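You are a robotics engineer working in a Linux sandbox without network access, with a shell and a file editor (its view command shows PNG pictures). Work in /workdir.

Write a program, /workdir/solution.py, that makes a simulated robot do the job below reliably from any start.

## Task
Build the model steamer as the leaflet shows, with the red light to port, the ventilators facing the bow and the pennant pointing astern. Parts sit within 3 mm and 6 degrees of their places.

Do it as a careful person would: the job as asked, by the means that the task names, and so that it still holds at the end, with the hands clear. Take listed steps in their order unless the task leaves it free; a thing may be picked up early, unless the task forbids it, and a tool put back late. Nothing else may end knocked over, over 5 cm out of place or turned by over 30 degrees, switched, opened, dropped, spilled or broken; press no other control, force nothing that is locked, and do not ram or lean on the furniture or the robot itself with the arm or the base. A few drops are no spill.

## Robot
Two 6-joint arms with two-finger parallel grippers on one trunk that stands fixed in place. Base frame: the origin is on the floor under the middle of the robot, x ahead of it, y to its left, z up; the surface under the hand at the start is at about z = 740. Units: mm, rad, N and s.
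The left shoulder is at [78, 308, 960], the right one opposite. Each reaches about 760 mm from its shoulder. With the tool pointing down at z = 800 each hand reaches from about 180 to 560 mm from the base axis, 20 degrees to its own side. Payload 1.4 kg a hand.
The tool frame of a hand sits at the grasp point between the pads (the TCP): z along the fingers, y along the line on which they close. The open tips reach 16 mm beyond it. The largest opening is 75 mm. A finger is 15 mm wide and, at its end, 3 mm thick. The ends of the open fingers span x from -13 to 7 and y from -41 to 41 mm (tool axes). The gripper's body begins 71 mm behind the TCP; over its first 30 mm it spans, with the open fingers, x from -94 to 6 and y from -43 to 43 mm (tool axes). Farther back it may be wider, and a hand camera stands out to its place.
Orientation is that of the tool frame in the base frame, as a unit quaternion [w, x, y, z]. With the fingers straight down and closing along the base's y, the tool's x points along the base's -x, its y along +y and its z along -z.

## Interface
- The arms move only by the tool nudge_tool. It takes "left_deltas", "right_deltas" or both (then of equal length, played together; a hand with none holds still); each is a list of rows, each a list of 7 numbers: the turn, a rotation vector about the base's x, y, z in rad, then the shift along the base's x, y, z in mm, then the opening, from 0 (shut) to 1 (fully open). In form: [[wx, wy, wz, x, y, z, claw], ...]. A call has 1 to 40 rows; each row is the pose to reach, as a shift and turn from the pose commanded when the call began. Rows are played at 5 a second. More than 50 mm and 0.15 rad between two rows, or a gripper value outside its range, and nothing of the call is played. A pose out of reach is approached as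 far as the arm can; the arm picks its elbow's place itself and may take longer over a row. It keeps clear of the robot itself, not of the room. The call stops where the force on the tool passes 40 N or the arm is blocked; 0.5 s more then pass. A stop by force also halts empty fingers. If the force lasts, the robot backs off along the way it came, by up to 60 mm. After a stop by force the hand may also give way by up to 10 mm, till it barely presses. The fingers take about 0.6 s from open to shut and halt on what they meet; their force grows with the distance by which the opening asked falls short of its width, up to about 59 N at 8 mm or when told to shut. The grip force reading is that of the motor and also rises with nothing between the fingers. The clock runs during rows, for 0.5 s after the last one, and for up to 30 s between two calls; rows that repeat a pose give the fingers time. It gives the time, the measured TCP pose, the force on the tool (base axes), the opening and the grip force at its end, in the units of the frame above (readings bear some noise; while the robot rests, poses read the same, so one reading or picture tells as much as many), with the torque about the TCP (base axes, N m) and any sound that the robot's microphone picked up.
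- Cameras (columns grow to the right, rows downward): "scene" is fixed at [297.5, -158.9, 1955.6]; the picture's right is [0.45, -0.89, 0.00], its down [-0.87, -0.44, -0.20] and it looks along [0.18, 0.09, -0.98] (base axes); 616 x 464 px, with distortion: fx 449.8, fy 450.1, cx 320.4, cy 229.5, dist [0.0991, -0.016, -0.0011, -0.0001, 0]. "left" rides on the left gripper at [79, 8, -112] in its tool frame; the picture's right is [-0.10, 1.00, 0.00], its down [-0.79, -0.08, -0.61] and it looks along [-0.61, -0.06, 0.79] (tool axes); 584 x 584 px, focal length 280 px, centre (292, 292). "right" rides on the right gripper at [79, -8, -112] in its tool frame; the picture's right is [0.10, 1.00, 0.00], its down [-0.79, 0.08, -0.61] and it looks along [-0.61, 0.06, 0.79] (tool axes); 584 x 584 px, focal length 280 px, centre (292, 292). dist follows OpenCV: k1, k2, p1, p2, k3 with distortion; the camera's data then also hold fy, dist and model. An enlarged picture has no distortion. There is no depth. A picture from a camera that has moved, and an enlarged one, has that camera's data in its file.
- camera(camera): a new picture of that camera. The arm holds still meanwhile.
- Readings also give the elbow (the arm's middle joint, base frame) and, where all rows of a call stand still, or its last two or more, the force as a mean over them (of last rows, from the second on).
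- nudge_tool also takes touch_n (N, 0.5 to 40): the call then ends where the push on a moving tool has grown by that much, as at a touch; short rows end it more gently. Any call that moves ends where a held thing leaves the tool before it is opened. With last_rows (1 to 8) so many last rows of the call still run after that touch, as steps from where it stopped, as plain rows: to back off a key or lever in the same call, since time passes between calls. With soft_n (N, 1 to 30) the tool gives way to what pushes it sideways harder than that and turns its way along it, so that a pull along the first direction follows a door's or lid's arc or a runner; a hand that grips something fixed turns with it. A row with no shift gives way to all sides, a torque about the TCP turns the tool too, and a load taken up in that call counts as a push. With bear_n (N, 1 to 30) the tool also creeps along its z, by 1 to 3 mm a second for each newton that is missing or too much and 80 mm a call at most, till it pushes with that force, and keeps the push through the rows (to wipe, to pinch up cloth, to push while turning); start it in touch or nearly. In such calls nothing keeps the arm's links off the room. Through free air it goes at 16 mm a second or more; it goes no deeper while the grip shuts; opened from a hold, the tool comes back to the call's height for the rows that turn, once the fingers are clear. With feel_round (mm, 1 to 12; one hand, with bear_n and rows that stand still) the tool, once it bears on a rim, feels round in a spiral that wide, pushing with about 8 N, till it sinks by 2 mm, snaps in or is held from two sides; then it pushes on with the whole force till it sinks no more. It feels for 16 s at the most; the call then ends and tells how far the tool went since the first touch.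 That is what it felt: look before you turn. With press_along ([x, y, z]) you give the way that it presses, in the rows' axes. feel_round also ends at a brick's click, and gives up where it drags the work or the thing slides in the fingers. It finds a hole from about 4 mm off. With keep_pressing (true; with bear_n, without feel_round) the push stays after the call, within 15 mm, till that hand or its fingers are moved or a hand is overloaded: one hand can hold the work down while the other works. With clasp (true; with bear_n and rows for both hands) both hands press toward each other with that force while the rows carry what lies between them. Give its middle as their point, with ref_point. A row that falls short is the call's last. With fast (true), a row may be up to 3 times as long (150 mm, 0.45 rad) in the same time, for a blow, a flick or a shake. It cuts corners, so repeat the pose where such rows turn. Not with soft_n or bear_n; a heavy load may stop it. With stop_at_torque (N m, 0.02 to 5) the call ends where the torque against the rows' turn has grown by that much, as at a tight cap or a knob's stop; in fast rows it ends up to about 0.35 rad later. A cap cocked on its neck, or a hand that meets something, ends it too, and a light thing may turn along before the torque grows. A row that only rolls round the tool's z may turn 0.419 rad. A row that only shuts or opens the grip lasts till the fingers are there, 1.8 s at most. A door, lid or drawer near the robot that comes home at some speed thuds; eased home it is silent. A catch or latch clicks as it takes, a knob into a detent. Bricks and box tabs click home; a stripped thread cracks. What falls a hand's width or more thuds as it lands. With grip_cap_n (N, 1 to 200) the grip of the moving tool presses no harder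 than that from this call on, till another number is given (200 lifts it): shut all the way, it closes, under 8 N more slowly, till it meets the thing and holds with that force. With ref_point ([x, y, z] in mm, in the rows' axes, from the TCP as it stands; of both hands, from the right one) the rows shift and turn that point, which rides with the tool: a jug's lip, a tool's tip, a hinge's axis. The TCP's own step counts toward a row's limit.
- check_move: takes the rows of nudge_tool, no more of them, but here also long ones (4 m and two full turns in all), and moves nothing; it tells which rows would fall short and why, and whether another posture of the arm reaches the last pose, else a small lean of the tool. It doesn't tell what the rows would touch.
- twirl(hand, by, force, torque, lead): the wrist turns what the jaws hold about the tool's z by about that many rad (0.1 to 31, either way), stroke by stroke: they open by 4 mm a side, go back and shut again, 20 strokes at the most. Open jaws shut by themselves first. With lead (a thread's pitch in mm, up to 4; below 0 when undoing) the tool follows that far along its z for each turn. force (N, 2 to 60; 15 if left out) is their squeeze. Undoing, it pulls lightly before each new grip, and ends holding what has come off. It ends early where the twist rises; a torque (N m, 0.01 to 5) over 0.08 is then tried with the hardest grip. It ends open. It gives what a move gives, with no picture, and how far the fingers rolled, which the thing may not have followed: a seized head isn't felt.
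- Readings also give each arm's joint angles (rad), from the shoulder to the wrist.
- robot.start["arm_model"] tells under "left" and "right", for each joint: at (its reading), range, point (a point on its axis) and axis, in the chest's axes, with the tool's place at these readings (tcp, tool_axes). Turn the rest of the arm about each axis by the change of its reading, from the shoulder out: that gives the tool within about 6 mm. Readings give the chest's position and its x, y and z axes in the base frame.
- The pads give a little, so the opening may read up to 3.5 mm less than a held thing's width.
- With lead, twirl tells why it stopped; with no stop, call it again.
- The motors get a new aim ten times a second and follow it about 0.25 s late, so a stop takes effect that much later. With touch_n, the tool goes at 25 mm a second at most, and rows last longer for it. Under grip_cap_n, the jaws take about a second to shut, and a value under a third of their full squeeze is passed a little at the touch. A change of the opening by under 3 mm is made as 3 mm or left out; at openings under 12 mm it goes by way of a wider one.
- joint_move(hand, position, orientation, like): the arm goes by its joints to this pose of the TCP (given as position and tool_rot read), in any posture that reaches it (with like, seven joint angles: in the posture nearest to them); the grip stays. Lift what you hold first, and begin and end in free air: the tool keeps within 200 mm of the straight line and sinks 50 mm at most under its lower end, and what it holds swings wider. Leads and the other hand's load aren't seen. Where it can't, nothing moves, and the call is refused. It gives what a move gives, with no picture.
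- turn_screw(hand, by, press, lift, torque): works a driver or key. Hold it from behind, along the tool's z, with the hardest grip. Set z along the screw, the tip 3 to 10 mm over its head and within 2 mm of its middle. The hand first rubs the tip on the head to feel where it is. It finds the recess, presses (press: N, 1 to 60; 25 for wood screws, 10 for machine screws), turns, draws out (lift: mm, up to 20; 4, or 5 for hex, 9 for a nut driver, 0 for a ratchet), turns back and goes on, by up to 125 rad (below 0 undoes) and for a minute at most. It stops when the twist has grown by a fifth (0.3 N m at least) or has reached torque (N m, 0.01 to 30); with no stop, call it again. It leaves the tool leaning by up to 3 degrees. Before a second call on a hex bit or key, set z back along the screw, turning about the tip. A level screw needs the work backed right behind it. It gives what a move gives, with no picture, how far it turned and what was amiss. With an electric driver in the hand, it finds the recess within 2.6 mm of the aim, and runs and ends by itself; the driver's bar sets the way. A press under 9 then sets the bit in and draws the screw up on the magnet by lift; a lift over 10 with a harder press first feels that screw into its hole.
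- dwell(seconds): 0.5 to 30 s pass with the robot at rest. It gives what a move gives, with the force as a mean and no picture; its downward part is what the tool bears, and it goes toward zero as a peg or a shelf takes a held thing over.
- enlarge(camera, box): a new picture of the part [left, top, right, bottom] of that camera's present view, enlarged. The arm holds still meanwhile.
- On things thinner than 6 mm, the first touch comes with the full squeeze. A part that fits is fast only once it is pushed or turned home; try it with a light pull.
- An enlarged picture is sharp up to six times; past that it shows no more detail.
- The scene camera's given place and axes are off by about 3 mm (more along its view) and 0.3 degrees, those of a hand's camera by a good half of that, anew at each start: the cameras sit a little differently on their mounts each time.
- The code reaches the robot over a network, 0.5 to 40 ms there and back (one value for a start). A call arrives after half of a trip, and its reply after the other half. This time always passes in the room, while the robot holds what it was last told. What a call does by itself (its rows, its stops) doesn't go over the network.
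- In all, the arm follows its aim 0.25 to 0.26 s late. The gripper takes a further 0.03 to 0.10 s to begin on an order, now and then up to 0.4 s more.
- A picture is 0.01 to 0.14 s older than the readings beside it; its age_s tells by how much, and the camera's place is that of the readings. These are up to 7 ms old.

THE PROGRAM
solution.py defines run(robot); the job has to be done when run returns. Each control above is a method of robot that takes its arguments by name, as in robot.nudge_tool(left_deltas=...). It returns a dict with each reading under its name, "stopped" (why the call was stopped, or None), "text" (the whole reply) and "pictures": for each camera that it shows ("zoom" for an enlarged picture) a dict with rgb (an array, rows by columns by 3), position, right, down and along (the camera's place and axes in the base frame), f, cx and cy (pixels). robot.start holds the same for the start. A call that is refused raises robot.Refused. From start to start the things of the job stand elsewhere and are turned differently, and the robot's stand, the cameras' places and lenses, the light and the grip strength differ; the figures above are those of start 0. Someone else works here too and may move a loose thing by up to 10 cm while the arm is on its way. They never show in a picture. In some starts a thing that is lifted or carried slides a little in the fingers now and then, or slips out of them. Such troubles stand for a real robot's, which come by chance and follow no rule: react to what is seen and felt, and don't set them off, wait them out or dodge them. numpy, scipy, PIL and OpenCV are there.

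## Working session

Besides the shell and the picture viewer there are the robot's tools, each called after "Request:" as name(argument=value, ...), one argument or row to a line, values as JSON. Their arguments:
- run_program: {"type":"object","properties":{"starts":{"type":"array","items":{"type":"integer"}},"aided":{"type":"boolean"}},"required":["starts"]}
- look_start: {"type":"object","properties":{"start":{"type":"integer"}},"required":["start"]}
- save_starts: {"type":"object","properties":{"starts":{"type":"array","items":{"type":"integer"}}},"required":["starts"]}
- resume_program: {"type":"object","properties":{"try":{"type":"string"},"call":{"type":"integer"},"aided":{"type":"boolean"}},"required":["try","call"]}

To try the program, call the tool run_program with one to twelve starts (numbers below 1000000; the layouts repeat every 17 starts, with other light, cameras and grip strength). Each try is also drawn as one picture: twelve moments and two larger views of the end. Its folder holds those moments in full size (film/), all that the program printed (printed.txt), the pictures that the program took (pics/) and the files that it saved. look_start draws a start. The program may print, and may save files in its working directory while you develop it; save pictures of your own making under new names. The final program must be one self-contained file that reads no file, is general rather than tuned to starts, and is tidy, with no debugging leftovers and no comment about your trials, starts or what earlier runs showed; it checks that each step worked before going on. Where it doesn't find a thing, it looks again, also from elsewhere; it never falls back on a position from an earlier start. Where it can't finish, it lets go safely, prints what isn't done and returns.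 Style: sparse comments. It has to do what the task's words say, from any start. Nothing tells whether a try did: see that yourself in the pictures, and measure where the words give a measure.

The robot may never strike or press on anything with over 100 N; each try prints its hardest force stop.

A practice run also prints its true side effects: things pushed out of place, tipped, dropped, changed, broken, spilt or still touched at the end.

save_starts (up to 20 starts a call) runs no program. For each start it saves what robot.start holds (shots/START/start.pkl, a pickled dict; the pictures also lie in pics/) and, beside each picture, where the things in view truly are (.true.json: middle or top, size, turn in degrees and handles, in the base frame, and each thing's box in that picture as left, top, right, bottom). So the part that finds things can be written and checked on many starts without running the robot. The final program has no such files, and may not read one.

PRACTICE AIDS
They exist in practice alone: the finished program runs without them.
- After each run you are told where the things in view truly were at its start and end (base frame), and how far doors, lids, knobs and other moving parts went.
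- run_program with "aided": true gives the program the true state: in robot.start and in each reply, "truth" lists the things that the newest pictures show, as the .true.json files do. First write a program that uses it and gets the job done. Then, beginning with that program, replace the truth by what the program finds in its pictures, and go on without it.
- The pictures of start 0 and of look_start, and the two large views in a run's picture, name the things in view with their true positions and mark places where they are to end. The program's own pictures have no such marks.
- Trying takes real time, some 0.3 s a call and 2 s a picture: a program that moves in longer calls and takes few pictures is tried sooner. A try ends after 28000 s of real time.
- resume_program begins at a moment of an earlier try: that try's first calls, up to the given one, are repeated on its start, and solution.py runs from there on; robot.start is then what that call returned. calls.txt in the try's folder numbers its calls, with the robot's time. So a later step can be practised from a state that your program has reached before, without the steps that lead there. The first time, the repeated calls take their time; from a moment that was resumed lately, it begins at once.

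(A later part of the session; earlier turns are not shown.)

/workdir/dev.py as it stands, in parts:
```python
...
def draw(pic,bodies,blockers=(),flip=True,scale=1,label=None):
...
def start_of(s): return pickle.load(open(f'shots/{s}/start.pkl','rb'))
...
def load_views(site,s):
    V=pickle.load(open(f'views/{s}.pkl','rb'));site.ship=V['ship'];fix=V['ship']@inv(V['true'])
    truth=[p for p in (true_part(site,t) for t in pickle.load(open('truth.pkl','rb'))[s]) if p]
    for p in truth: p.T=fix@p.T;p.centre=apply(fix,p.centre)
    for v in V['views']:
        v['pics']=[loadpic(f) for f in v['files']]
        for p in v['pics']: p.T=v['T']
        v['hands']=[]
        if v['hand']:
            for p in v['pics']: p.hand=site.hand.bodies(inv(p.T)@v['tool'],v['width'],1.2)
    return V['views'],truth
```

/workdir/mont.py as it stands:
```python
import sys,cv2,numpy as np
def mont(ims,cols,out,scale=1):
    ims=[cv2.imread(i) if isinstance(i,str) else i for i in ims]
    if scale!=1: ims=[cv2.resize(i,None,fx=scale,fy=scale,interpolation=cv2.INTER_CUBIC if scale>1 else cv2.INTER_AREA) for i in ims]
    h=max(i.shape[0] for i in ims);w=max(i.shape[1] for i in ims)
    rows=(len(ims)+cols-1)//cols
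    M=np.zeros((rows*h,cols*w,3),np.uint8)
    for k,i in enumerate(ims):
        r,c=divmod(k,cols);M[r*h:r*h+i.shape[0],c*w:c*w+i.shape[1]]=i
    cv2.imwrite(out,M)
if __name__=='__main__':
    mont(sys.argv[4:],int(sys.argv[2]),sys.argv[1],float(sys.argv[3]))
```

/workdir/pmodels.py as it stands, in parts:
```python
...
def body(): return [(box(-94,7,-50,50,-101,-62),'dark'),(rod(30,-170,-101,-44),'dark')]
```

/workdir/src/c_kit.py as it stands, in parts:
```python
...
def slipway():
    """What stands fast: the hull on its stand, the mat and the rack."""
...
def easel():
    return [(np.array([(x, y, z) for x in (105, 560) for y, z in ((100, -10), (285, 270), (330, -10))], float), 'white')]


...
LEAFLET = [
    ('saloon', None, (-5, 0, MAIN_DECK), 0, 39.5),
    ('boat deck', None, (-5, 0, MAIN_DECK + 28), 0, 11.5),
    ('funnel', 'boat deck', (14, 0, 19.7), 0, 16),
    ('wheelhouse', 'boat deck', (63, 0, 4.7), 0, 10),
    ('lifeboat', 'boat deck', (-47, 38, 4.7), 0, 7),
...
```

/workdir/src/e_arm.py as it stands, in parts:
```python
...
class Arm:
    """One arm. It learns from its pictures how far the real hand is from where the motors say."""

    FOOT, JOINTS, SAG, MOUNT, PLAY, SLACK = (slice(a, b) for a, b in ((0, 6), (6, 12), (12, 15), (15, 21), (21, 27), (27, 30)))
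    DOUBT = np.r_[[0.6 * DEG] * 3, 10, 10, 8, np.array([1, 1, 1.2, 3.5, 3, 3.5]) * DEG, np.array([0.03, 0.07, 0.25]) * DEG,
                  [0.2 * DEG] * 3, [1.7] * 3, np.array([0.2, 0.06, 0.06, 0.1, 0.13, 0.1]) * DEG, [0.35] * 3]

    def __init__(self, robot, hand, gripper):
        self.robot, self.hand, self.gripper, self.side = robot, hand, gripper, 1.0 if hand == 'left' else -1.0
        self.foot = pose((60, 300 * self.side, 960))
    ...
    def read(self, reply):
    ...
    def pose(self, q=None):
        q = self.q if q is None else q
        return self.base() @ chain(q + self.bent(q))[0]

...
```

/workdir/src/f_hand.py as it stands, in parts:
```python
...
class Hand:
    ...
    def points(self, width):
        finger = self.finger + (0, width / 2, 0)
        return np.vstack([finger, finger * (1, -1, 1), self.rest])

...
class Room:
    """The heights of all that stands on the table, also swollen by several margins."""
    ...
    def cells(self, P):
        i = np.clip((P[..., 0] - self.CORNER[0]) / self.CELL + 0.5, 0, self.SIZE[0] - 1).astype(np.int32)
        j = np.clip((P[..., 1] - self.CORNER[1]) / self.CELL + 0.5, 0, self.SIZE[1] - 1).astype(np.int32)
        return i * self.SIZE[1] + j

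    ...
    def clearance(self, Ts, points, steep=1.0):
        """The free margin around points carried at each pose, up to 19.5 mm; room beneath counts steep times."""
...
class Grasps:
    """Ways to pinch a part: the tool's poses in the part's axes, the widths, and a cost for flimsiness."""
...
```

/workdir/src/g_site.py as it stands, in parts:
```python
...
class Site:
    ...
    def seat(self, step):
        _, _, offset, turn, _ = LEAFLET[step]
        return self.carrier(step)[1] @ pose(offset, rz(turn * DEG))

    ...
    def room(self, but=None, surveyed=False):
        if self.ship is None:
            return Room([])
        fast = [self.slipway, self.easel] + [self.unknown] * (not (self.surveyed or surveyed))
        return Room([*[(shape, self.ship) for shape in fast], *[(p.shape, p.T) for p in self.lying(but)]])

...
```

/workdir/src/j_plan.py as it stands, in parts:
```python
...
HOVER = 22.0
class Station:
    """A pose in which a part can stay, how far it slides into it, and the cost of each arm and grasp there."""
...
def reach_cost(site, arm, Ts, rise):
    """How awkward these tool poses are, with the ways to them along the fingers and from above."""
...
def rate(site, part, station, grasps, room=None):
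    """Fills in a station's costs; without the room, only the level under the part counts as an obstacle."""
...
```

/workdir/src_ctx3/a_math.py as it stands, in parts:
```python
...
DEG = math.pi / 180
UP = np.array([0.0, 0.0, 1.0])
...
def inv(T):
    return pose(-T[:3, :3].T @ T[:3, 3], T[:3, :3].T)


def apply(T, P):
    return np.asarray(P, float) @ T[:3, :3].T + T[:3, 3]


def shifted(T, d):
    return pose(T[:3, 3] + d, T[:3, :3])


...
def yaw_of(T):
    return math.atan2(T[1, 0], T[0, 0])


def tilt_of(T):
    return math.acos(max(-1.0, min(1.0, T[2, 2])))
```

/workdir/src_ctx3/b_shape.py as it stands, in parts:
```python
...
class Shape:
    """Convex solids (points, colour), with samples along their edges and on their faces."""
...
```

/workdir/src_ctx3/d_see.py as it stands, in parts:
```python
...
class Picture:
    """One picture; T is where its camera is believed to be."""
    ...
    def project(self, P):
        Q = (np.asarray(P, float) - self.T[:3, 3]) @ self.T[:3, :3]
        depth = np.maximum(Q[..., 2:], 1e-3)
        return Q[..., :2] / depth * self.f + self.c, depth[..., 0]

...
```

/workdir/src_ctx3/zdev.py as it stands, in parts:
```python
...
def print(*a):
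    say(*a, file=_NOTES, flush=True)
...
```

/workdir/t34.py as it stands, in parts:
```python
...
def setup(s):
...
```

```bash
cd /workdir && python3 - <<'E'
s=open('dev.py').read()
s+='''
import hashlib
_fg=find_grasps
def find_grasps(kind,hand):
    key=hashlib.md5((open('src/f_hand.py').read().split('class Grasps')[1]+repr((kind.shape.points.sum(),kind.pinch_at.tolist(),list(kind.pinch_turns),list(kind.leans),kind.widest,hand.body.points.sum()))).encode()).hexdigest()
    f=f'/tmp/g_{key}.pkl'
    if os.path.exists(f): return Grasps(pickle.load(open(f,'rb')))
    g=_fg(kind,hand);pickle.dump(list(zip(g.T,g.width,g.cost)),open(f,'wb'));return g
'''
open('dev.py','w').write(s)
E
cat > t35.py <<'E'
from t34 import *
def why(s,step,which=('start','seat')):
    setup(s)
    for k in range(step):
        p=[p for p in site.parts if p.name==LEAFLET[k][0] and p.step is None][0];p.T=site.seat(k);p.step=k
    part=[p for p in site.parts if p.name==LEAFLET[step][0] and p.step is None][0]
    g=site.grasps[part.name];room=site.room(but=part)
    print('==',s,part.name,step,part.T[:3,3].round(),'tilt',round(tilt_of(part.T)/DEG),'yaw',round(yaw_of(part.T)/DEG))
    for nm,st in(('start',Station(part.T,3)),('seat',Station(site.seat(step),LEAFLET[step][4],step=step))):
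        if nm not in which: continue
        rate(site,part,st,g,room);Ts=(st.T@part.kind.same)[:,None]@g.T
        for a,arm in enumerate(site.arms):
            ok=np.isfinite(st.cost[a]);pitch=np.array([math.degrees(math.atan2(G[2,0],-G[2,2])) for G in g.T])
            c=reach_cost(site,arm,Ts,st.lead+HOVER/2);i=np.argwhere(np.isfinite(c))
            print(' ',nm,arm.hand,'reach',len(i),'ok',ok.sum(),'pitches',np.unique(pitch[ok].round()).astype(int).tolist(),'min',st.cost[a].min().round(1))
            if ok.sum()<3:
                rows=[]
                for k,b in i[::max(1,len(i)//1000)]:
                    pts=site.hand.points(g.width[b]+2);Tt=shifted(Ts[k,b],UP*st.drop)
                    cl=[room.clearance(Tt[None]@pose((0,0,-d)),pts,3)[0]+.1*d for d in(0,15,45)];d=(0,15,45)[np.argmin(cl)];cl=min(cl)
                    lv=min(5,np.searchsorted(np.array(Room.SWELL)*1.5,cl+.01));P=apply(Tt@pose((0,0,-d)),pts);j=(P[:,2]-room.levels[lv][room.cells(P)]).argmin()
                    rows.append((round(cl,1),'back',d,'tilt',round(180-tilt_of(Tt)/DEG),'w',round(g.width[b]),'c',round(c[k,b],1),round(g.cost[b],1),'hit',pts[j].round(),apply(inv(site.ship),P[j]).round()))
                rows.sort(key=lambda r:-r[0])
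                for r in rows[:2]: print('     ',*r)
if __name__=='__main__':
    for a in eval(sys.argv[1]): why(*a)
E
python3 t35.py "((16,10),(8,6,'seat'),(8,8),(8,9),(4,1),(4,18))" | tail -n +2
```

```text
== 16 green light 10 [ 648. -445.  740.] tilt 0 yaw 110
  start left reach 0 ok 0 pitches [] min inf
  start right reach 306 ok 0 pitches [] min inf
      -83.1 back 0 tilt 54 w 13 c 2.1 1.2 hit [ -2. -10.  16.] [325. 124.   2.]
      -83.5 back 0 tilt 60 w 13 c 2.8 1.2 hit [ 6. -7. 16.] [322. 119.  -5.]
  seat left reach 232 ok 25 pitches [-96, -90, -84, -78, -72, -66, -60, -54, -48] min 6.8
  seat right reach 768 ok 69 pitches [-84, -78, -72, -66, -60, -54, -48, -42, -36, -30, -24, -18, -12, -6, 0, 6, 12, 18, 24, 30, 36, 42, 48, 54, 60] min 4.6
== 8 ventilator 6 [ 618. -233.  750.] tilt 0 yaw -25
  seat left reach 128 ok 0 pitches [] min inf
      -40.4 back 0 tilt 78 w 18 c 5.8 1.1 hit [-25. -20. -22.] [ -1.  11. 187.]
      -73.3 back 0 tilt 84 w 18 c 6.9 1.1 hit [ 102.    8. -106.] [-104.   12.   67.]
  seat right reach 111 ok 2 pitches [-72, -66] min 8.3
      4.5 back 0 tilt 66 w 19 c 3.7 1.0 hit [-7. 16. -7.] [ 22.  18. 171.]
      4.5 back 0 tilt 72 w 19 c 4.7 1.0 hit [-8. 16. -6.] [ 22.  18. 170.]
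== 8 binnacle 8 [727. 339. 747.] tilt 90 yaw -179
  start left reach 377 ok 0 pitches [] min inf
      -10.2 back 0 tilt 51 w 15 c 0.7 0.6 hit [  2. -11.  16.] [-311.   92.  -13.]
      -10.2 back 0 tilt 43 w 15 c 0.3 0.8 hit [-2. 11. 16.] [-314.   92.  -13.]
  start right reach 0 ok 0 pitches [] min inf
  seat left reach 222 ok 24 pitches [-96, -90, -84, -78, -72, -66, -60, -54] min 6.7
  seat right reach 275 ok 29 pitches [-96, -90, -84, -78, -72, -66, -60, -54, -48, -42] min 5.7
== 8 red light 9 [ 355. -193.  746.] tilt 90 yaw 29
  start left reach 255 ok 0 pitches [] min inf
      -2.2 back 0 tilt 48 w 13 c 1.5 0.4 hit [ 6.  7. 16.] [ 201. -274.  -11.]
      -5.1 back 0 tilt 38 w 13 c 0.5 0.6 hit [ 6. -7. 16.] [ 206. -286.  -12.]
  start right reach 522 ok 1 pitches [-72] min 9.2
      1.5 back 0 tilt 18 w 13 c 0.0 0.3 hit [  6. -11.  13.] [ 207. -267.   -3.]
      1.5 back 0 tilt 18 w 13 c 0.0 1.2 hit [  86.  -24. -106.] [ 228. -234.  134.]
  seat left reach 160 ok 0 pitches [] min inf
      -78.0 back 0 tilt 66 w 13 c 3.7 1.2 hit [  9.   7. -30.] [ 60.  -1. 141.]
      -84.2 back 0 tilt 66 w 13 c 3.9 0.4 hit [  9.   7. -30.] [ 60.   3. 139.]
  seat right reach 222 ok 0 pitches [] min inf
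      -22.1 back 0 tilt 60 w 13 c 2.8 1.2 hit [ 1. 13. -5.] [ 73.  22. 140.]
      -26.8 back 0 tilt 66 w 13 c 3.7 1.2 hit [ 1. 13. -5.] [ 74.  22. 138.]
== 4 boat deck 1 [ 450. -322.  750.] tilt 0 yaw 91
  start left reach 51 ok 0 pitches [] min inf
      -77.9 back 0 tilt 66 w 10 c 3.7 1.6 hit [ 102.   -3. -116.] [ 176. -177.   -9.]
      -86.8 back 0 tilt 72 w 10 c 6.3 1.6 hit [ 102.  -24. -106.] [ 185. -157.  -29.]
  start right reach 532 ok 442 pitches [-60, -54, -48, -42, -36, -30, -24, -18, -12, -6, 0, 6, 12, 18, 24, 30, 36, 42, 48] min 0.0
  seat left reach 118 ok 100 pitches [-96, -90, -84, -78, -72, -66, -60, -54, -48, -42, -36, 42, 48] min 0.5
  seat right reach 123 ok 101 pitches [-96, -90, -84, -78, -72, -66, -60, -54, -48, -42, -36, 48, 54] min 0.9
== 4 lamp 18 [299. 301. 749.] tilt 90 yaw 52
  start left reach 268 ok 7 pitches [72, 78, 84, 90, 96, 108] min 1.7
  start right reach 137 ok 0 pitches [] min inf
      -2.0 back 0 tilt 30 w 18 c 2.9 0.5 hit [ -6. -13.  15.] [-274. -288.  -11.]
      -2.8 back 0 tilt 38 w 18 c 1.1 0.4 hit [ 6. 10. 16.] [-278. -288.  -11.]
  seat left reach 167 ok 26 pitches [-96, -90, -84, -78, -72, -66, -60] min 8.3
  seat right reach 288 ok 49 pitches [-96, -90, -84, -78, -72, -66, -60, -54, -48, -42, -36, 30, 36, 42, 48, 54, 60, 66] min 5.1
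```

```bash
cd /workdir && cat > t46.py <<'E'
from dev import *
ims=[];E=Shape(easel(),3);S=Shape(slipway(),3)
for s in (0,16,8,4,1,10):
    V=pickle.load(open(f'views/{s}.pkl','rb'));p=Picture(start_of(s)['pictures']['scene'])
    im=draw(p,[(E,V['true']),(S,V['true'])],flip=False,scale=2)
    c=(p.project(apply(V['true'],(330,130,60)))[0]*2).astype(int);im=cv2.copyMakeBorder(im,300,300,300,300,0)[c[1]+60:c[1]+540,c[0]+50:c[0]+550];cv2.putText(im,str(s),(5,22),0,.7,(0,255,255),2);ims.append(im)
mont(ims,3,'v/m.png',.85)
E
python3 t46.py
```

```text
(no output)
```

View /workdir/v/m.png

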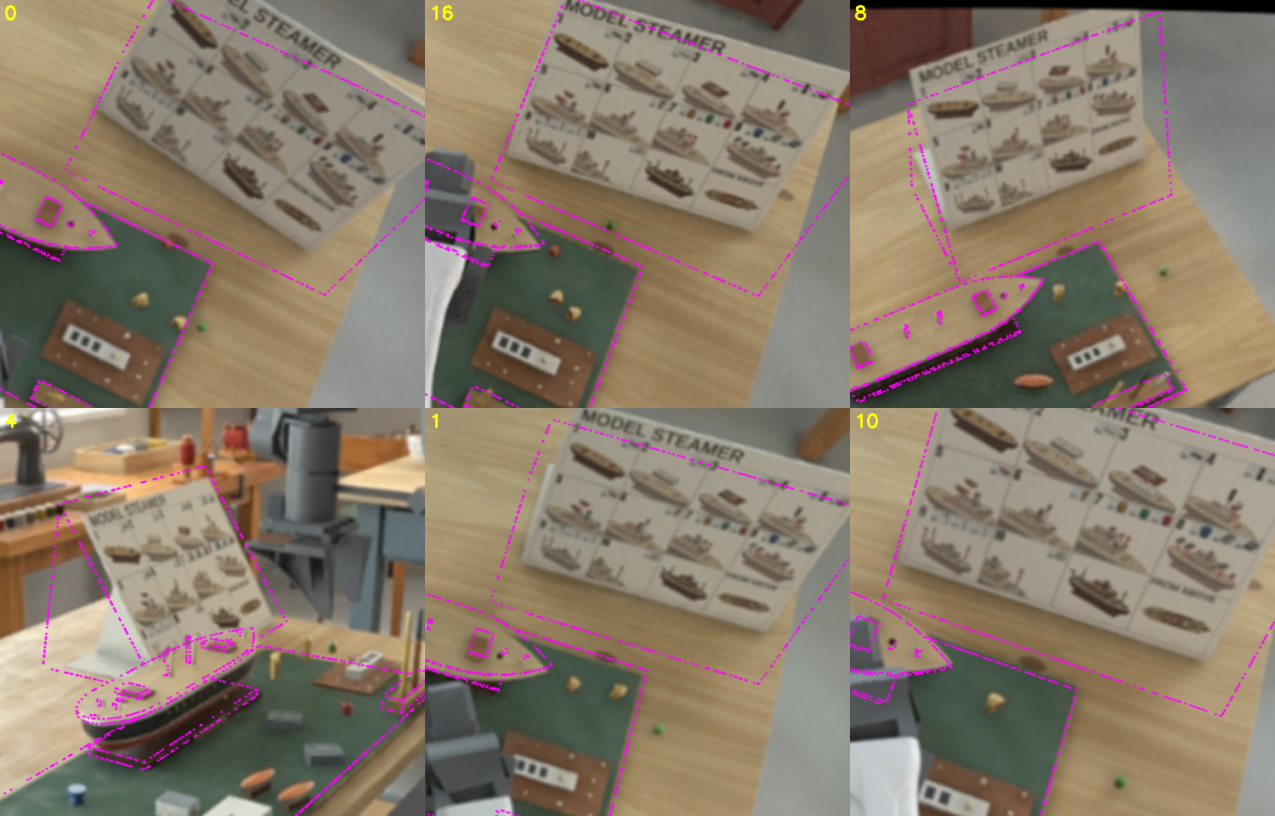

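```bash
cd /workdir && ls && wc -l src/*.py
```

```text
ba.py
build.py
cal0.pkl
cal1.pkl
cal2.pkl
colours.pkl
ctl.py
dev.py
dry.py
e1.py
e2.py
e3.py
e4.py
e5.py
fake.py
finger.pkl
k0_old.py
lib0.py
log.pkl
mkviews.py
mont.py
notes.txt
o1.txt
o2.txt
out.pkl
par.json
pics
pmodels.py
runs
shots
solution.py
src
src_ctx3
start0
t1.py
t10.py
t11.py
t12.py
t13.py
t14.py
t15.py
t16.py
t17.py
t18.py
t19.py
t2.py
t20.py
t21.py
t22.py
t23.py
t24.py
t25.py
t26.py
t27.py
t28.py
t29.py
t3.py
t30.py
t31.py
t32.py
t33.py
t34.py
t35.py
t36.py
t37.py
t38.py
t39.py
t4.py
t40.py
t41.py
t42.py
t43.py
t44.py
t45.py
t46.py
t5.py
t6.py
t7.py
t8.py
t9.py
truth.pkl
v
views
x1.py
x2.py
x3.py
   94 src/a_math.py
  110 src/b_shape.py
  209 src/c_kit.py
  193 src/d_see.py
  266 src/e_arm.py
  156 src/f_hand.py
  109 src/g_site.py
   95 src/h_find.py
  185 src/i_search.py
  143 src/j_plan.py
  174 src/k_act.py
   71 src/zdev.py
 1805 total
```

```bash
cd /workdir && cat src/a_math.py src/b_shape.py src/c_kit.py
```

```text
"""Builds the model steamer: finds the parts by fitting their shapes to pictures, then sets them by sight."""
import itertools
import math

import cv2
import numpy as np
from scipy.spatial import ConvexHull
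from scipy.spatial.transform import Rotation

# ---------------------------------------------------------------- poses

DEG = math.pi / 180
UP = np.array([0.0, 0.0, 1.0])
norm = np.linalg.norm


def rx(a):
    c, s = math.cos(a), math.sin(a)
    return np.array([[1, 0, 0], [0, c, -s], [0, s, c]])


def ry(a):
    c, s = math.cos(a), math.sin(a)
    return np.array([[c, 0, s], [0, 1, 0], [-s, 0, c]])


def rz(a):
    c, s = math.cos(a), math.sin(a)
    return np.array([[c, -s, 0], [s, c, 0], [0, 0, 1]])


def rotmat(w):
    return cv2.Rodrigues(np.array(w, float))[0]


def rotvec(R):
    return Rotation.from_matrix(R).as_rotvec()


def pose(p=(0, 0, 0), R=None):
    T = np.eye(4)
    T[:3, 3] = p
    if R is not None:
        T[:3, :3] = R
    return T


def inv(T):
    return pose(-T[:3, :3].T @ T[:3, 3], T[:3, :3].T)


def apply(T, P):
    return np.asarray(P, float) @ T[:3, :3].T + T[:3, 3]


def shifted(T, d):
    return pose(T[:3, 3] + d, T[:3, :3])


def twist(x, pivot):
    """The motion that turns by x[:3] about the pivot and shifts by x[3:]."""
    R = rotmat(x[:3])
    return pose(pivot - R @ pivot + x[3:], R)


def gap(A, B):
    """Turn and shift, in the outer axes, that take pose A to pose B."""
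    return np.r_[rotvec(B[:3, :3] @ A[:3, :3].T), B[:3, 3] - A[:3, 3]]


def motion(move, pivot):
    """The inverse of twist."""
    return gap(pose(pivot), move @ pose(pivot))


def unit(v):
    return v / max(norm(v), 1e-9)


def wrap(a):
    return (a + math.pi) % (2 * math.pi) - math.pi


def thinned(points, cell):
    return points[np.unique(np.floor(points / cell), axis=0, return_index=True)[1]]


def yaw_of(T):
    return math.atan2(T[1, 0], T[0, 0])


def tilt_of(T):
    return math.acos(max(-1.0, min(1.0, T[2, 2])))


# ---------------------------------------------------------------- shapes made of convex solids


def box(x0, x1, y0, y1, z0, z1):
    return np.array(list(itertools.product((x0, x1), (y0, y1), (z0, z1))), float)


def block(lx, ly, z0, z1, x=0.0, y=0.0):
    return box(x - lx / 2, x + lx / 2, y - ly / 2, y + ly / 2, z0, z1)


def lathe(profile, x=0.0, y=0.0, n=32):
    a = np.arange(n) * 2 * math.pi / n
    return np.array([(x + r * math.cos(t), y + r * math.sin(t), z) for r, z in profile for t in a])


def rod(r, z0, z1, x=0.0, y=0.0, n=32):
    return lathe([(r, z0), (r, z1)], x, y, n)


def mirrored(rows):
    return np.array([(x, s * y, z) for x, y, z in rows for s in (1, -1)], float)


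# Usual log(red / green), log(blue / green) and log brightness of each colour, and how much they vary.
COLOURS = {
    'white': ((0.03, -0.09, 5.1), (0.07, 0.08, 0.45)), 'grey': ((-0.07, 0.01, 4.55), (0.06, 0.06, 0.35)),
    'dark': ((0.02, -0.1, 3.7), (0.11, 0.15, 0.55)), 'blue': ((-0.45, 0.37, 4.2), (0.2, 0.13, 0.55)),
    'brass': ((0.13, -0.92, 3.9), (0.16, 0.27, 0.7)), 'brown': ((0.38, -0.33, 4.24), (0.08, 0.08, 0.3)),
    'green': ((-0.65, -0.68, 4.1), (0.35, 0.18, 0.5)), 'orange': ((0.55, -0.5, 4.6), (0.11, 0.14, 0.3)),
    'red': ((1.05, -0.36, 3.9), (0.33, 0.2, 0.5)), 'teak': ((0.42, -0.54, 3.8), (0.12, 0.14, 0.4)),
    'yellow': ((0.24, -0.66, 4.6), (0.08, 0.14, 0.45)), 'wood': ((0.15, -0.31, 4.95), (0.06, 0.08, 0.3)),
    'shade': ((0.2, -0.39, 4.55), (0.06, 0.07, 0.3)), 'glare': ((0.06, -0.19, 5.42), (0.05, 0.06, 0.13)),
    'mat': ((-0.26, -0.17, 4.0), (0.07, 0.06, 0.4)),
}


class Shape:
    """Convex solids (points, colour), with samples along their edges and on their faces."""

    def __init__(self, solids, step=1.0):
        self.solids = [np.asarray(points, float) for points, _ in solids]
        self.points = np.vstack(self.solids)
        self.low, self.high = self.points.min(0), self.points.max(0)
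        self.centre = (self.low + self.high) / 2
        self.radius = norm(self.points - self.centre, axis=1).max()
        hulls = [ConvexHull(points) for points in self.solids]
        self.planes = [np.unique(h.equations.round(5), axis=0) for h in hulls]
        self.boxes = np.array([(points.min(0), points.max(0)) for points in self.solids])
        rng = np.random.default_rng(0)
        edges, faces, first = [], [], 0
        for k, (hull, (points, colour)) in enumerate(zip(hulls, solids)):
            normals = hull.equations[:, :3]
            for i, corners in enumerate(hull.simplices):
                for c, j in enumerate(hull.neighbors[i]):
                    if j > i and normals[i] @ normals[j] < 0.99999:
                        a, b = np.delete(corners, c)
                        length = norm(points[a] - points[b])
                        n = max(1, round(length / step))
                        edges += [(first + a, first + b, (m + 0.5) / n, length / n, *normals[i], *normals[j])
                                  for m in range(n) if length > 0.3]
                tri = points[corners]
                area = norm(np.cross(tri[1] - tri[0], tri[2] - tri[0])) / 2
                n = int(area / (2 * step) ** 2 + rng.random())
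                faces += [(*p, *normals[i], k) for p in rng.dirichlet((1, 1, 1), n) @ tri]
            first += len(points)
        edges, faces = rng.permutation(np.array(edges)), rng.permutation(np.array(faces))
        self.ends, self.share, self.length = edges[:, :2].astype(int), edges[:, 2:3], edges[:, 3]
        self.n1, self.n2 = edges[:, 4:7], edges[:, 7:10]
        a, b = self.points[self.ends[:, 0]], self.points[self.ends[:, 1]]
        self.edge, self.along = a + (b - a) * self.share, (b - a) / norm(b - a, axis=1)[:, None]
        self.crease = (self.n1 * self.n2).sum(1) < math.cos(33 * DEG)
        faces = faces[self.distance(faces[:, :3] + 0.06 * faces[:, 3:6]) > 0.03]
        self.skin, self.skin_normal = faces[:, :3], faces[:, 3:6]
        self.skin_colour = np.array([list(COLOURS).index(solids[int(k)][1]) for k in faces[:, 6]])
        self.patch = (2 * step) ** 2

    def distance(self, P, reach=10.0):
        """About how far points lie outside the shape, up to reach."""
        out = np.full(len(P), float(reach))
        for planes, (low, high) in zip(self.planes, self.boxes):
            near = np.flatnonzero(((P > low - reach) & (P < high + reach)).all(1))
            if len(near):
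                Q = P[near]
                boxed = norm(np.maximum(np.maximum(low - Q, Q - high), 0), axis=1)
                d = (Q @ planes[:, :3].T + planes[:, 3]).max(1)
                out[near] = np.minimum(out[near], np.where(d > 0, np.maximum(d, boxed), d))
        return out

    def hides(self, eye, P, margin=0.0):
        """Which points the shape hides from the eye."""
        hidden = np.zeros(len(P), bool)
        rays = P - eye
        reach = norm(rays, axis=1)
        rays = rays / reach[:, None]
        middles = self.boxes.mean(1) - eye
        radii = norm(self.boxes[:, 1] - self.boxes[:, 0], axis=1) / 2 + margin
        ahead = rays @ middles.T
        close = ((middles ** 2).sum(1) - ahead ** 2 < radii ** 2) & (ahead - radii < reach[:, None])
        for k in np.flatnonzero(close.any(0)):
            i, planes = np.flatnonzero(close[:, k] & ~hidden), self.planes[k]
            slope = rays[i] @ planes[:, :3].T
            slope[np.abs(slope) < 1e-9] = 1e-9
            t = (margin - planes[:, :3] @ eye - planes[:, 3]) / slope
            enter = np.where(slope < 0, t, 0).max(1)
            leave = np.where(slope > 0, t, np.inf).min(1)
            hidden[i] = enter < np.minimum(leave - 0.05, reach[i] - 0.4)
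        return hidden


# ---------------------------------------------------------------- the kit
# Ship axes: x to the bow, y to port, z up from the mat. A part's origin is the middle of its foot.

MAT_TOP, MAT_THICK, MAIN_DECK = 750.0, 10.0, 84.6
MAT = (-378.9, 378.9, -264.0, 63.6)
TABLE = (-594.0, 594.0, -289.0, 494.0)
SHEER = [(-220, 0.01), (-218, 10.7), (-212, 20.7), (-200, 31.5), (-185, 39.6), (-160, 47.2), (-130, 50.1), (60, 50.1),
         (100, 48.0), (130, 42.6), (160, 33.1), (185, 21.8), (205, 10.2), (220.2, 0.01)]
RACK_HOLES = {'foremast': (230, -240, 0), 'mainmast': (280, -240, 0), 'flagstaff': (330, -240, 0)}
BIG = ('boat deck', 'saloon', *RACK_HOLES)


def peg(x, y, z, r, h, bevel=1.2):
    return lathe([(r, z), (r, z + h - bevel), (r - bevel, z + h)], x, y, 20), 'wood'


def hole(r, z, x=0.0, y=0.0):
    return rod(r, z - 0.1, z + 0.1, x, y, 24), 'dark'


def slipway():
    """What stands fast: the hull on its stand, the mat and the rack."""
    z = MAIN_DECK
    return [(mirrored([(x, y, h) for x, y in SHEER for h in (z, z - 6.4)]), 'wood'),
            hole(2.95, z, -208), hole(4.9, z, -148), hole(4.9, z, 145),
            (block(27, 38, z, z + 6.6, -118), 'brown'), (block(27, 38, z, z + 6.6, 108), 'brown'),
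            peg(-35, 0, z, 2.6, 39.5), peg(25, 0, z, 2.6, 39.5), peg(178, 0, z, 2.8, 10.3),
            peg(-178, 12, z, 2.3, 8.3), peg(-178, -12, z, 2.3, 8.3),
            (block(317, 87.6, 0, 11.3), 'dark'), (box(*MAT, -1, 0), 'mat'), (box(210, 350, -255, -225, 0, 20), 'wood')]


def trim():
    """The bits that stand fast and have neither the table's colour nor the mat's."""
    rim = [(mirrored([(x, y + 1, MAIN_DECK - h) for x, y in SHEER for h in (6, 7)]), 'dark')]
    return rim + slipway()[:-2] + slipway()[-1:]


def belly():
    rows = [(x * k, y * k * k, z) for x, y in SHEER for k, z in ((0.995, 76), (0.98, 52))]
    return [(mirrored(rows + [(-170, 10, 22), (185, 2, 22), (-120, 30, 24), (100, 30, 24)]), 'dark')]


def easel():
    return [(np.array([(x, y, z) for x in (105, 560) for y, z in ((100, -10), (285, 270), (330, -10))], float), 'white')]


def saloon():
    windows = [(block(9.7, 0.4, 12.2, 20.8, 20 * k, y), 'dark') for k in range(-3, 4) for y in (28, -28)]
    return [(block(150, 56, 0, 28), 'white'), hole(3.05, 28, 30), hole(3.05, 28, -30), *windows]


def boat_deck():
    pegs = ((-61, 38, 2.1, 7), (-33, 38, 2.1, 7), (22, 38, 3.1, 10), (72, 41, 2.6, 8), (63, 12, 2.6, 10))
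    return [(block(170, 98, 0, 4.7), 'brown'), (box(-66, 36, -13, 13, 4.7, 19.7), 'white'), peg(14, 0, 19.7, 5, 16, 1.5),
            *[(block(11.7, 15.8, 19.6, 19.9, x), 'dark') for x in (-52, -34, -16)],
            *[peg(x, s * y, 4.7, r, h) for x, y, r, h in pegs for s in (1, -1)]]


def wheelhouse():
    return [(block(29.8, 43.8, 0, 28), 'teak'), (block(29.8, 43.8, 28, 30), 'white'), peg(0, 0, 30, 2.9, 8),
            *[(block(0.4, 10, 14.7, 24, x, y), 'dark') for x in (14.9, -14.9) for y in (-13, 0, 13)],
            *[(block(18.2, 0.4, 14.7, 24, 0, y), 'dark') for y in (21.9, -21.9)]]


def cabin():
    ports = [(rod(2.8, y - 0.2, y + 0.2, 0, 11.6, 20)[:, [0, 2, 1]], 'dark') for y in (21.9, -21.9)]
    return [(block(27.9, 43.8, 0, 20.1), 'white'), (block(27.9, 43.8, 20.1, 22), 'grey'), *ports]


def hatch():
    return [(block(34, 45.9, 0, 15.7), 'grey'), *[(block(2.1, 45, 15.6, 16, x), 'dark') for x in (8, -8)]]


def funnel():
    bands = (0, 35.7, 41, 50.7, 56, 67.9)
    return [(rod(12.9, a, b), c) for a, b, c in zip(bands, bands[1:], ('dark', 'white', 'red', 'white', 'dark'))]


def binnacle():
    return [(lathe([(7.45, 0), (7.45, 12.8), (7.0, 15.6), (6.0, 17.9), (4.1, 19.8), (0.5, 20)]), 'brass')]


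def capstan():
    return [(lathe([(9, 0), (9, 3.3), (6, 9)]), 'blue'), (rod(6.5, 3, 14), 'blue'), (rod(11, 14, 18.9), 'blue')]


def side_light(colour):
    return [(rod(6.45, 0, 3), 'brass'), (lathe([(6.45, 3), (6.45, 14.9), (3.05, 19)]), colour)]


def barrel():
    return [(rod(9, 0, 16), 'white'), (rod(3.6, -0.1, 16.1), 'dark')]


def ventilator():
    ahead = pose((0, 0, 35), ry(math.pi / 2))
    cowl = lathe([(3, -7.1), (7.4, -2.2), (8.95, 8)])
    return [(rod(6.3, 0, 31.2), 'yellow'), (apply(ahead, cowl), 'yellow'), (apply(ahead, rod(8.85, 7.9, 8.2)), 'red')]


def lifeboat():
    def ring(z, beam, length):
        lines = ((0, 10.1), (10, 9.45), (19, 7.8), (26, 5.4), (30.5, 3), (33, 0.3))
        return [(s * x * length / 33, y * beam, z) for x, y in lines for s in (1, -1)]
    ridge = [(s * x, 0.4, z) for x, z in ((10, 22.6), (30.5, 21)) for s in (1, -1)]
    return [(block(41.7, 12.8, 0, 9.9), 'teak'), (mirrored(ring(18.8, 1, 33) + ridge), 'orange'),
            (mirrored(ring(18.8, 1, 33) + ring(12.7, 0.92, 31.3) + ring(7.8, 0.57, 26.5)), 'white')]


def foremast():
    return [(lathe([(3.4, 0), (4.9, 1.5), (5.1, 105)]), 'yellow'), (rod(7.05, 105, 108), 'yellow'),
            (lathe([(3.6, 108), (3.6, 151.5), (2.1, 153)]), 'yellow')]


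def mainmast():
    return [(lathe([(3.3, 0), (4.8, 1.5), (4.8, 99.7)]), 'teak'), (lathe([(4.8, 99.7), (2.9, 145)]), 'dark')]


def flagstaff():
    return [(lathe([(2.1, 0), (3.1, 1), (3.1, 80)]), 'white'),
            (mirrored([(3.1, 0.7, 58.4), (3.1, 0.7, 78), (36, 0.7, 68)]), 'red')]


class Kind:
    """A sort of part: its shape, the turns that leave it the same, its ways of lying and where to pinch it."""

    def __init__(self, solids, order, step, pinch_at, pinch_turns=(0,), leans=(0,), pegs_apart=0.0, widest=68.0):
        self.shape, self.round, self.pegs_apart, self.widest = Shape(solids, step), order > 2, pegs_apart, widest
        self.same = np.array([pose(R=rz(2 * math.pi * k / order)) for k in range(order)])
        self.pinch_at, self.pinch_turns, self.leans = np.array(pinch_at, float), pinch_turns, leans
        volumes = [ConvexHull(points).volume for points in self.shape.solids]
        self.mass_centre = np.average(self.shape.boxes.mean(1), 0, volumes)
        self.rests = self.find_rests()
        surface = np.vstack([self.shape.points, self.shape.edge, self.shape.skin])
        self.rim = thinned(surface, self.shape.radius / 3.5)

    def apart(self, T, others):
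        """About how far the part's ends would move from one pose to each of the others."""
        centre = self.shape.centre
        shift = norm(others[:, :3, :3] @ centre + others[:, :3, 3] - apply(T, centre), axis=1)
        turn = norm(others[:, :3, 2] - T[:3, 2], axis=1)
        if not self.round:
            turn += norm(others[:, None, :3, 0] - self.same[:, :3, 0] @ T[:3, :3].T, axis=2).min(1)
        return shift + turn * self.shape.radius

    def find_rests(self):
        """The poses in which it lies still on a level top, upright first."""
        points, rests, downs = self.shape.points - self.mass_centre, [np.eye(4)], [-UP]
        facets = ConvexHull(points).equations
        for *down, depth in facets[np.argsort(-facets[:, 3])]:
            R = Rotation.align_vectors([-UP], [down])[0].as_matrix()
            rocked = [rz(k * math.pi / 4) @ (0.16, 0, -1) @ R for k in range(8)]
            steady = min((points @ unit(d)).max() for d in rocked) > -depth - 0.03
            if steady and (self.same[:, :3, :3] @ down @ np.transpose(downs)).max() < 0.9:
                downs.append(down)
                rests.append(pose((*-(R @ self.mass_centre)[:2], -(self.shape.points @ R[2]).min()), R))
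        return rests


def make_kinds():
    def axis(*heights):
        return [(0, 0, z) for z in heights]

    def leans(most, step):
        return range(-most, most + 1, step)
    square, around = (0, 90), range(0, 360, 15)
    return {
        'saloon': Kind(saloon(), 2, 1.5, [(x, 0, z) for x in (-30, 0, 30) for z in (14, 18)], (0,), leans(30, 6), 60),
        'boat deck': Kind(boat_deck(), 1, 1.2, [(14, 0, 28), (14, 0, 31), (-50, 0, 14), (-15, 0, 14), (22, 0, 14)], around, (0,), 60, 28),
        'funnel': Kind(funnel(), 24, 0.8, axis(25, 36, 48, 58)),
        'wheelhouse': Kind(wheelhouse(), 2, 0.7, axis(15, 20, 24), square, leans(18, 6), 24),
        'lifeboat': Kind(lifeboat(), 2, 0.7, axis(13, 15, 17), square, leans(40, 8), 28),
        'ventilator': Kind(ventilator(), 1, 0.5, axis(14, 20, 34), around),
        'binnacle': Kind(binnacle(), 24, 0.4, axis(7, 9.5, 12)),
        'green light': Kind(side_light('green'), 24, 0.4, axis(7, 9.5, 12)),
        'red light': Kind(side_light('red'), 24, 0.4, axis(7, 9.5, 12)),
        'capstan': Kind(capstan(), 24, 0.5, axis(12, 16)),
        'stern cabin': Kind(cabin(), 2, 0.7, axis(11, 14, 17), square, leans(18, 6), 24),
        'hatch cover': Kind(hatch(), 2, 0.7, axis(8, 10, 12), square, leans(24, 6), 40),
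        'flagstaff': Kind(flagstaff(), 1, 0.5, axis(36, 46, 72), around, widest=7),
        'mainmast': Kind(mainmast(), 24, 0.7, axis(42, 55, 70, 90)),
        'foremast': Kind(foremast(), 24, 0.7, axis(42, 55, 70, 90, 130)),
        'lamp': Kind(barrel(), 24, 0.4, axis(7, 9.5, 12)),
    }


# The leaflet's order: the part, what carries it, its place there, its turn, and how far it slides home.
LEAFLET = [
    ('saloon', None, (-5, 0, MAIN_DECK), 0, 39.5),
    ('boat deck', None, (-5, 0, MAIN_DECK + 28), 0, 11.5),
    ('funnel', 'boat deck', (14, 0, 19.7), 0, 16),
    ('wheelhouse', 'boat deck', (63, 0, 4.7), 0, 10),
    ('lifeboat', 'boat deck', (-47, 38, 4.7), 0, 7),
    ('lifeboat', 'boat deck', (-47, -38, 4.7), 0, 7),
    ('ventilator', 'boat deck', (22, 38, 4.7), 0, 10),
    ('ventilator', 'boat deck', (22, -38, 4.7), 0, 10),
    ('binnacle', 'wheelhouse', (0, 0, 30), 0, 8),
    ('red light', 'boat deck', (72, 41, 4.7), 0, 8),
    ('green light', 'boat deck', (72, -41, 4.7), 0, 8),
    ('capstan', None, (178, 0, MAIN_DECK), 0, 10.3),
    ('stern cabin', None, (-178, 0, MAIN_DECK), 0, 8.3),
    ('hatch cover', None, (-118, 0, MAIN_DECK), 0, 6.6),
    ('hatch cover', None, (108, 0, MAIN_DECK), 0, 6.6),
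    ('flagstaff', None, (-208, 0, MAIN_DECK - 16), 180, 16),
    ('mainmast', None, (-148, 0, MAIN_DECK - 20), 0, 20),
    ('foremast', None, (145, 0, MAIN_DECK - 20), 0, 20),
    ('lamp', 'foremast', (0, 0, 108), 0, 45),
]
```

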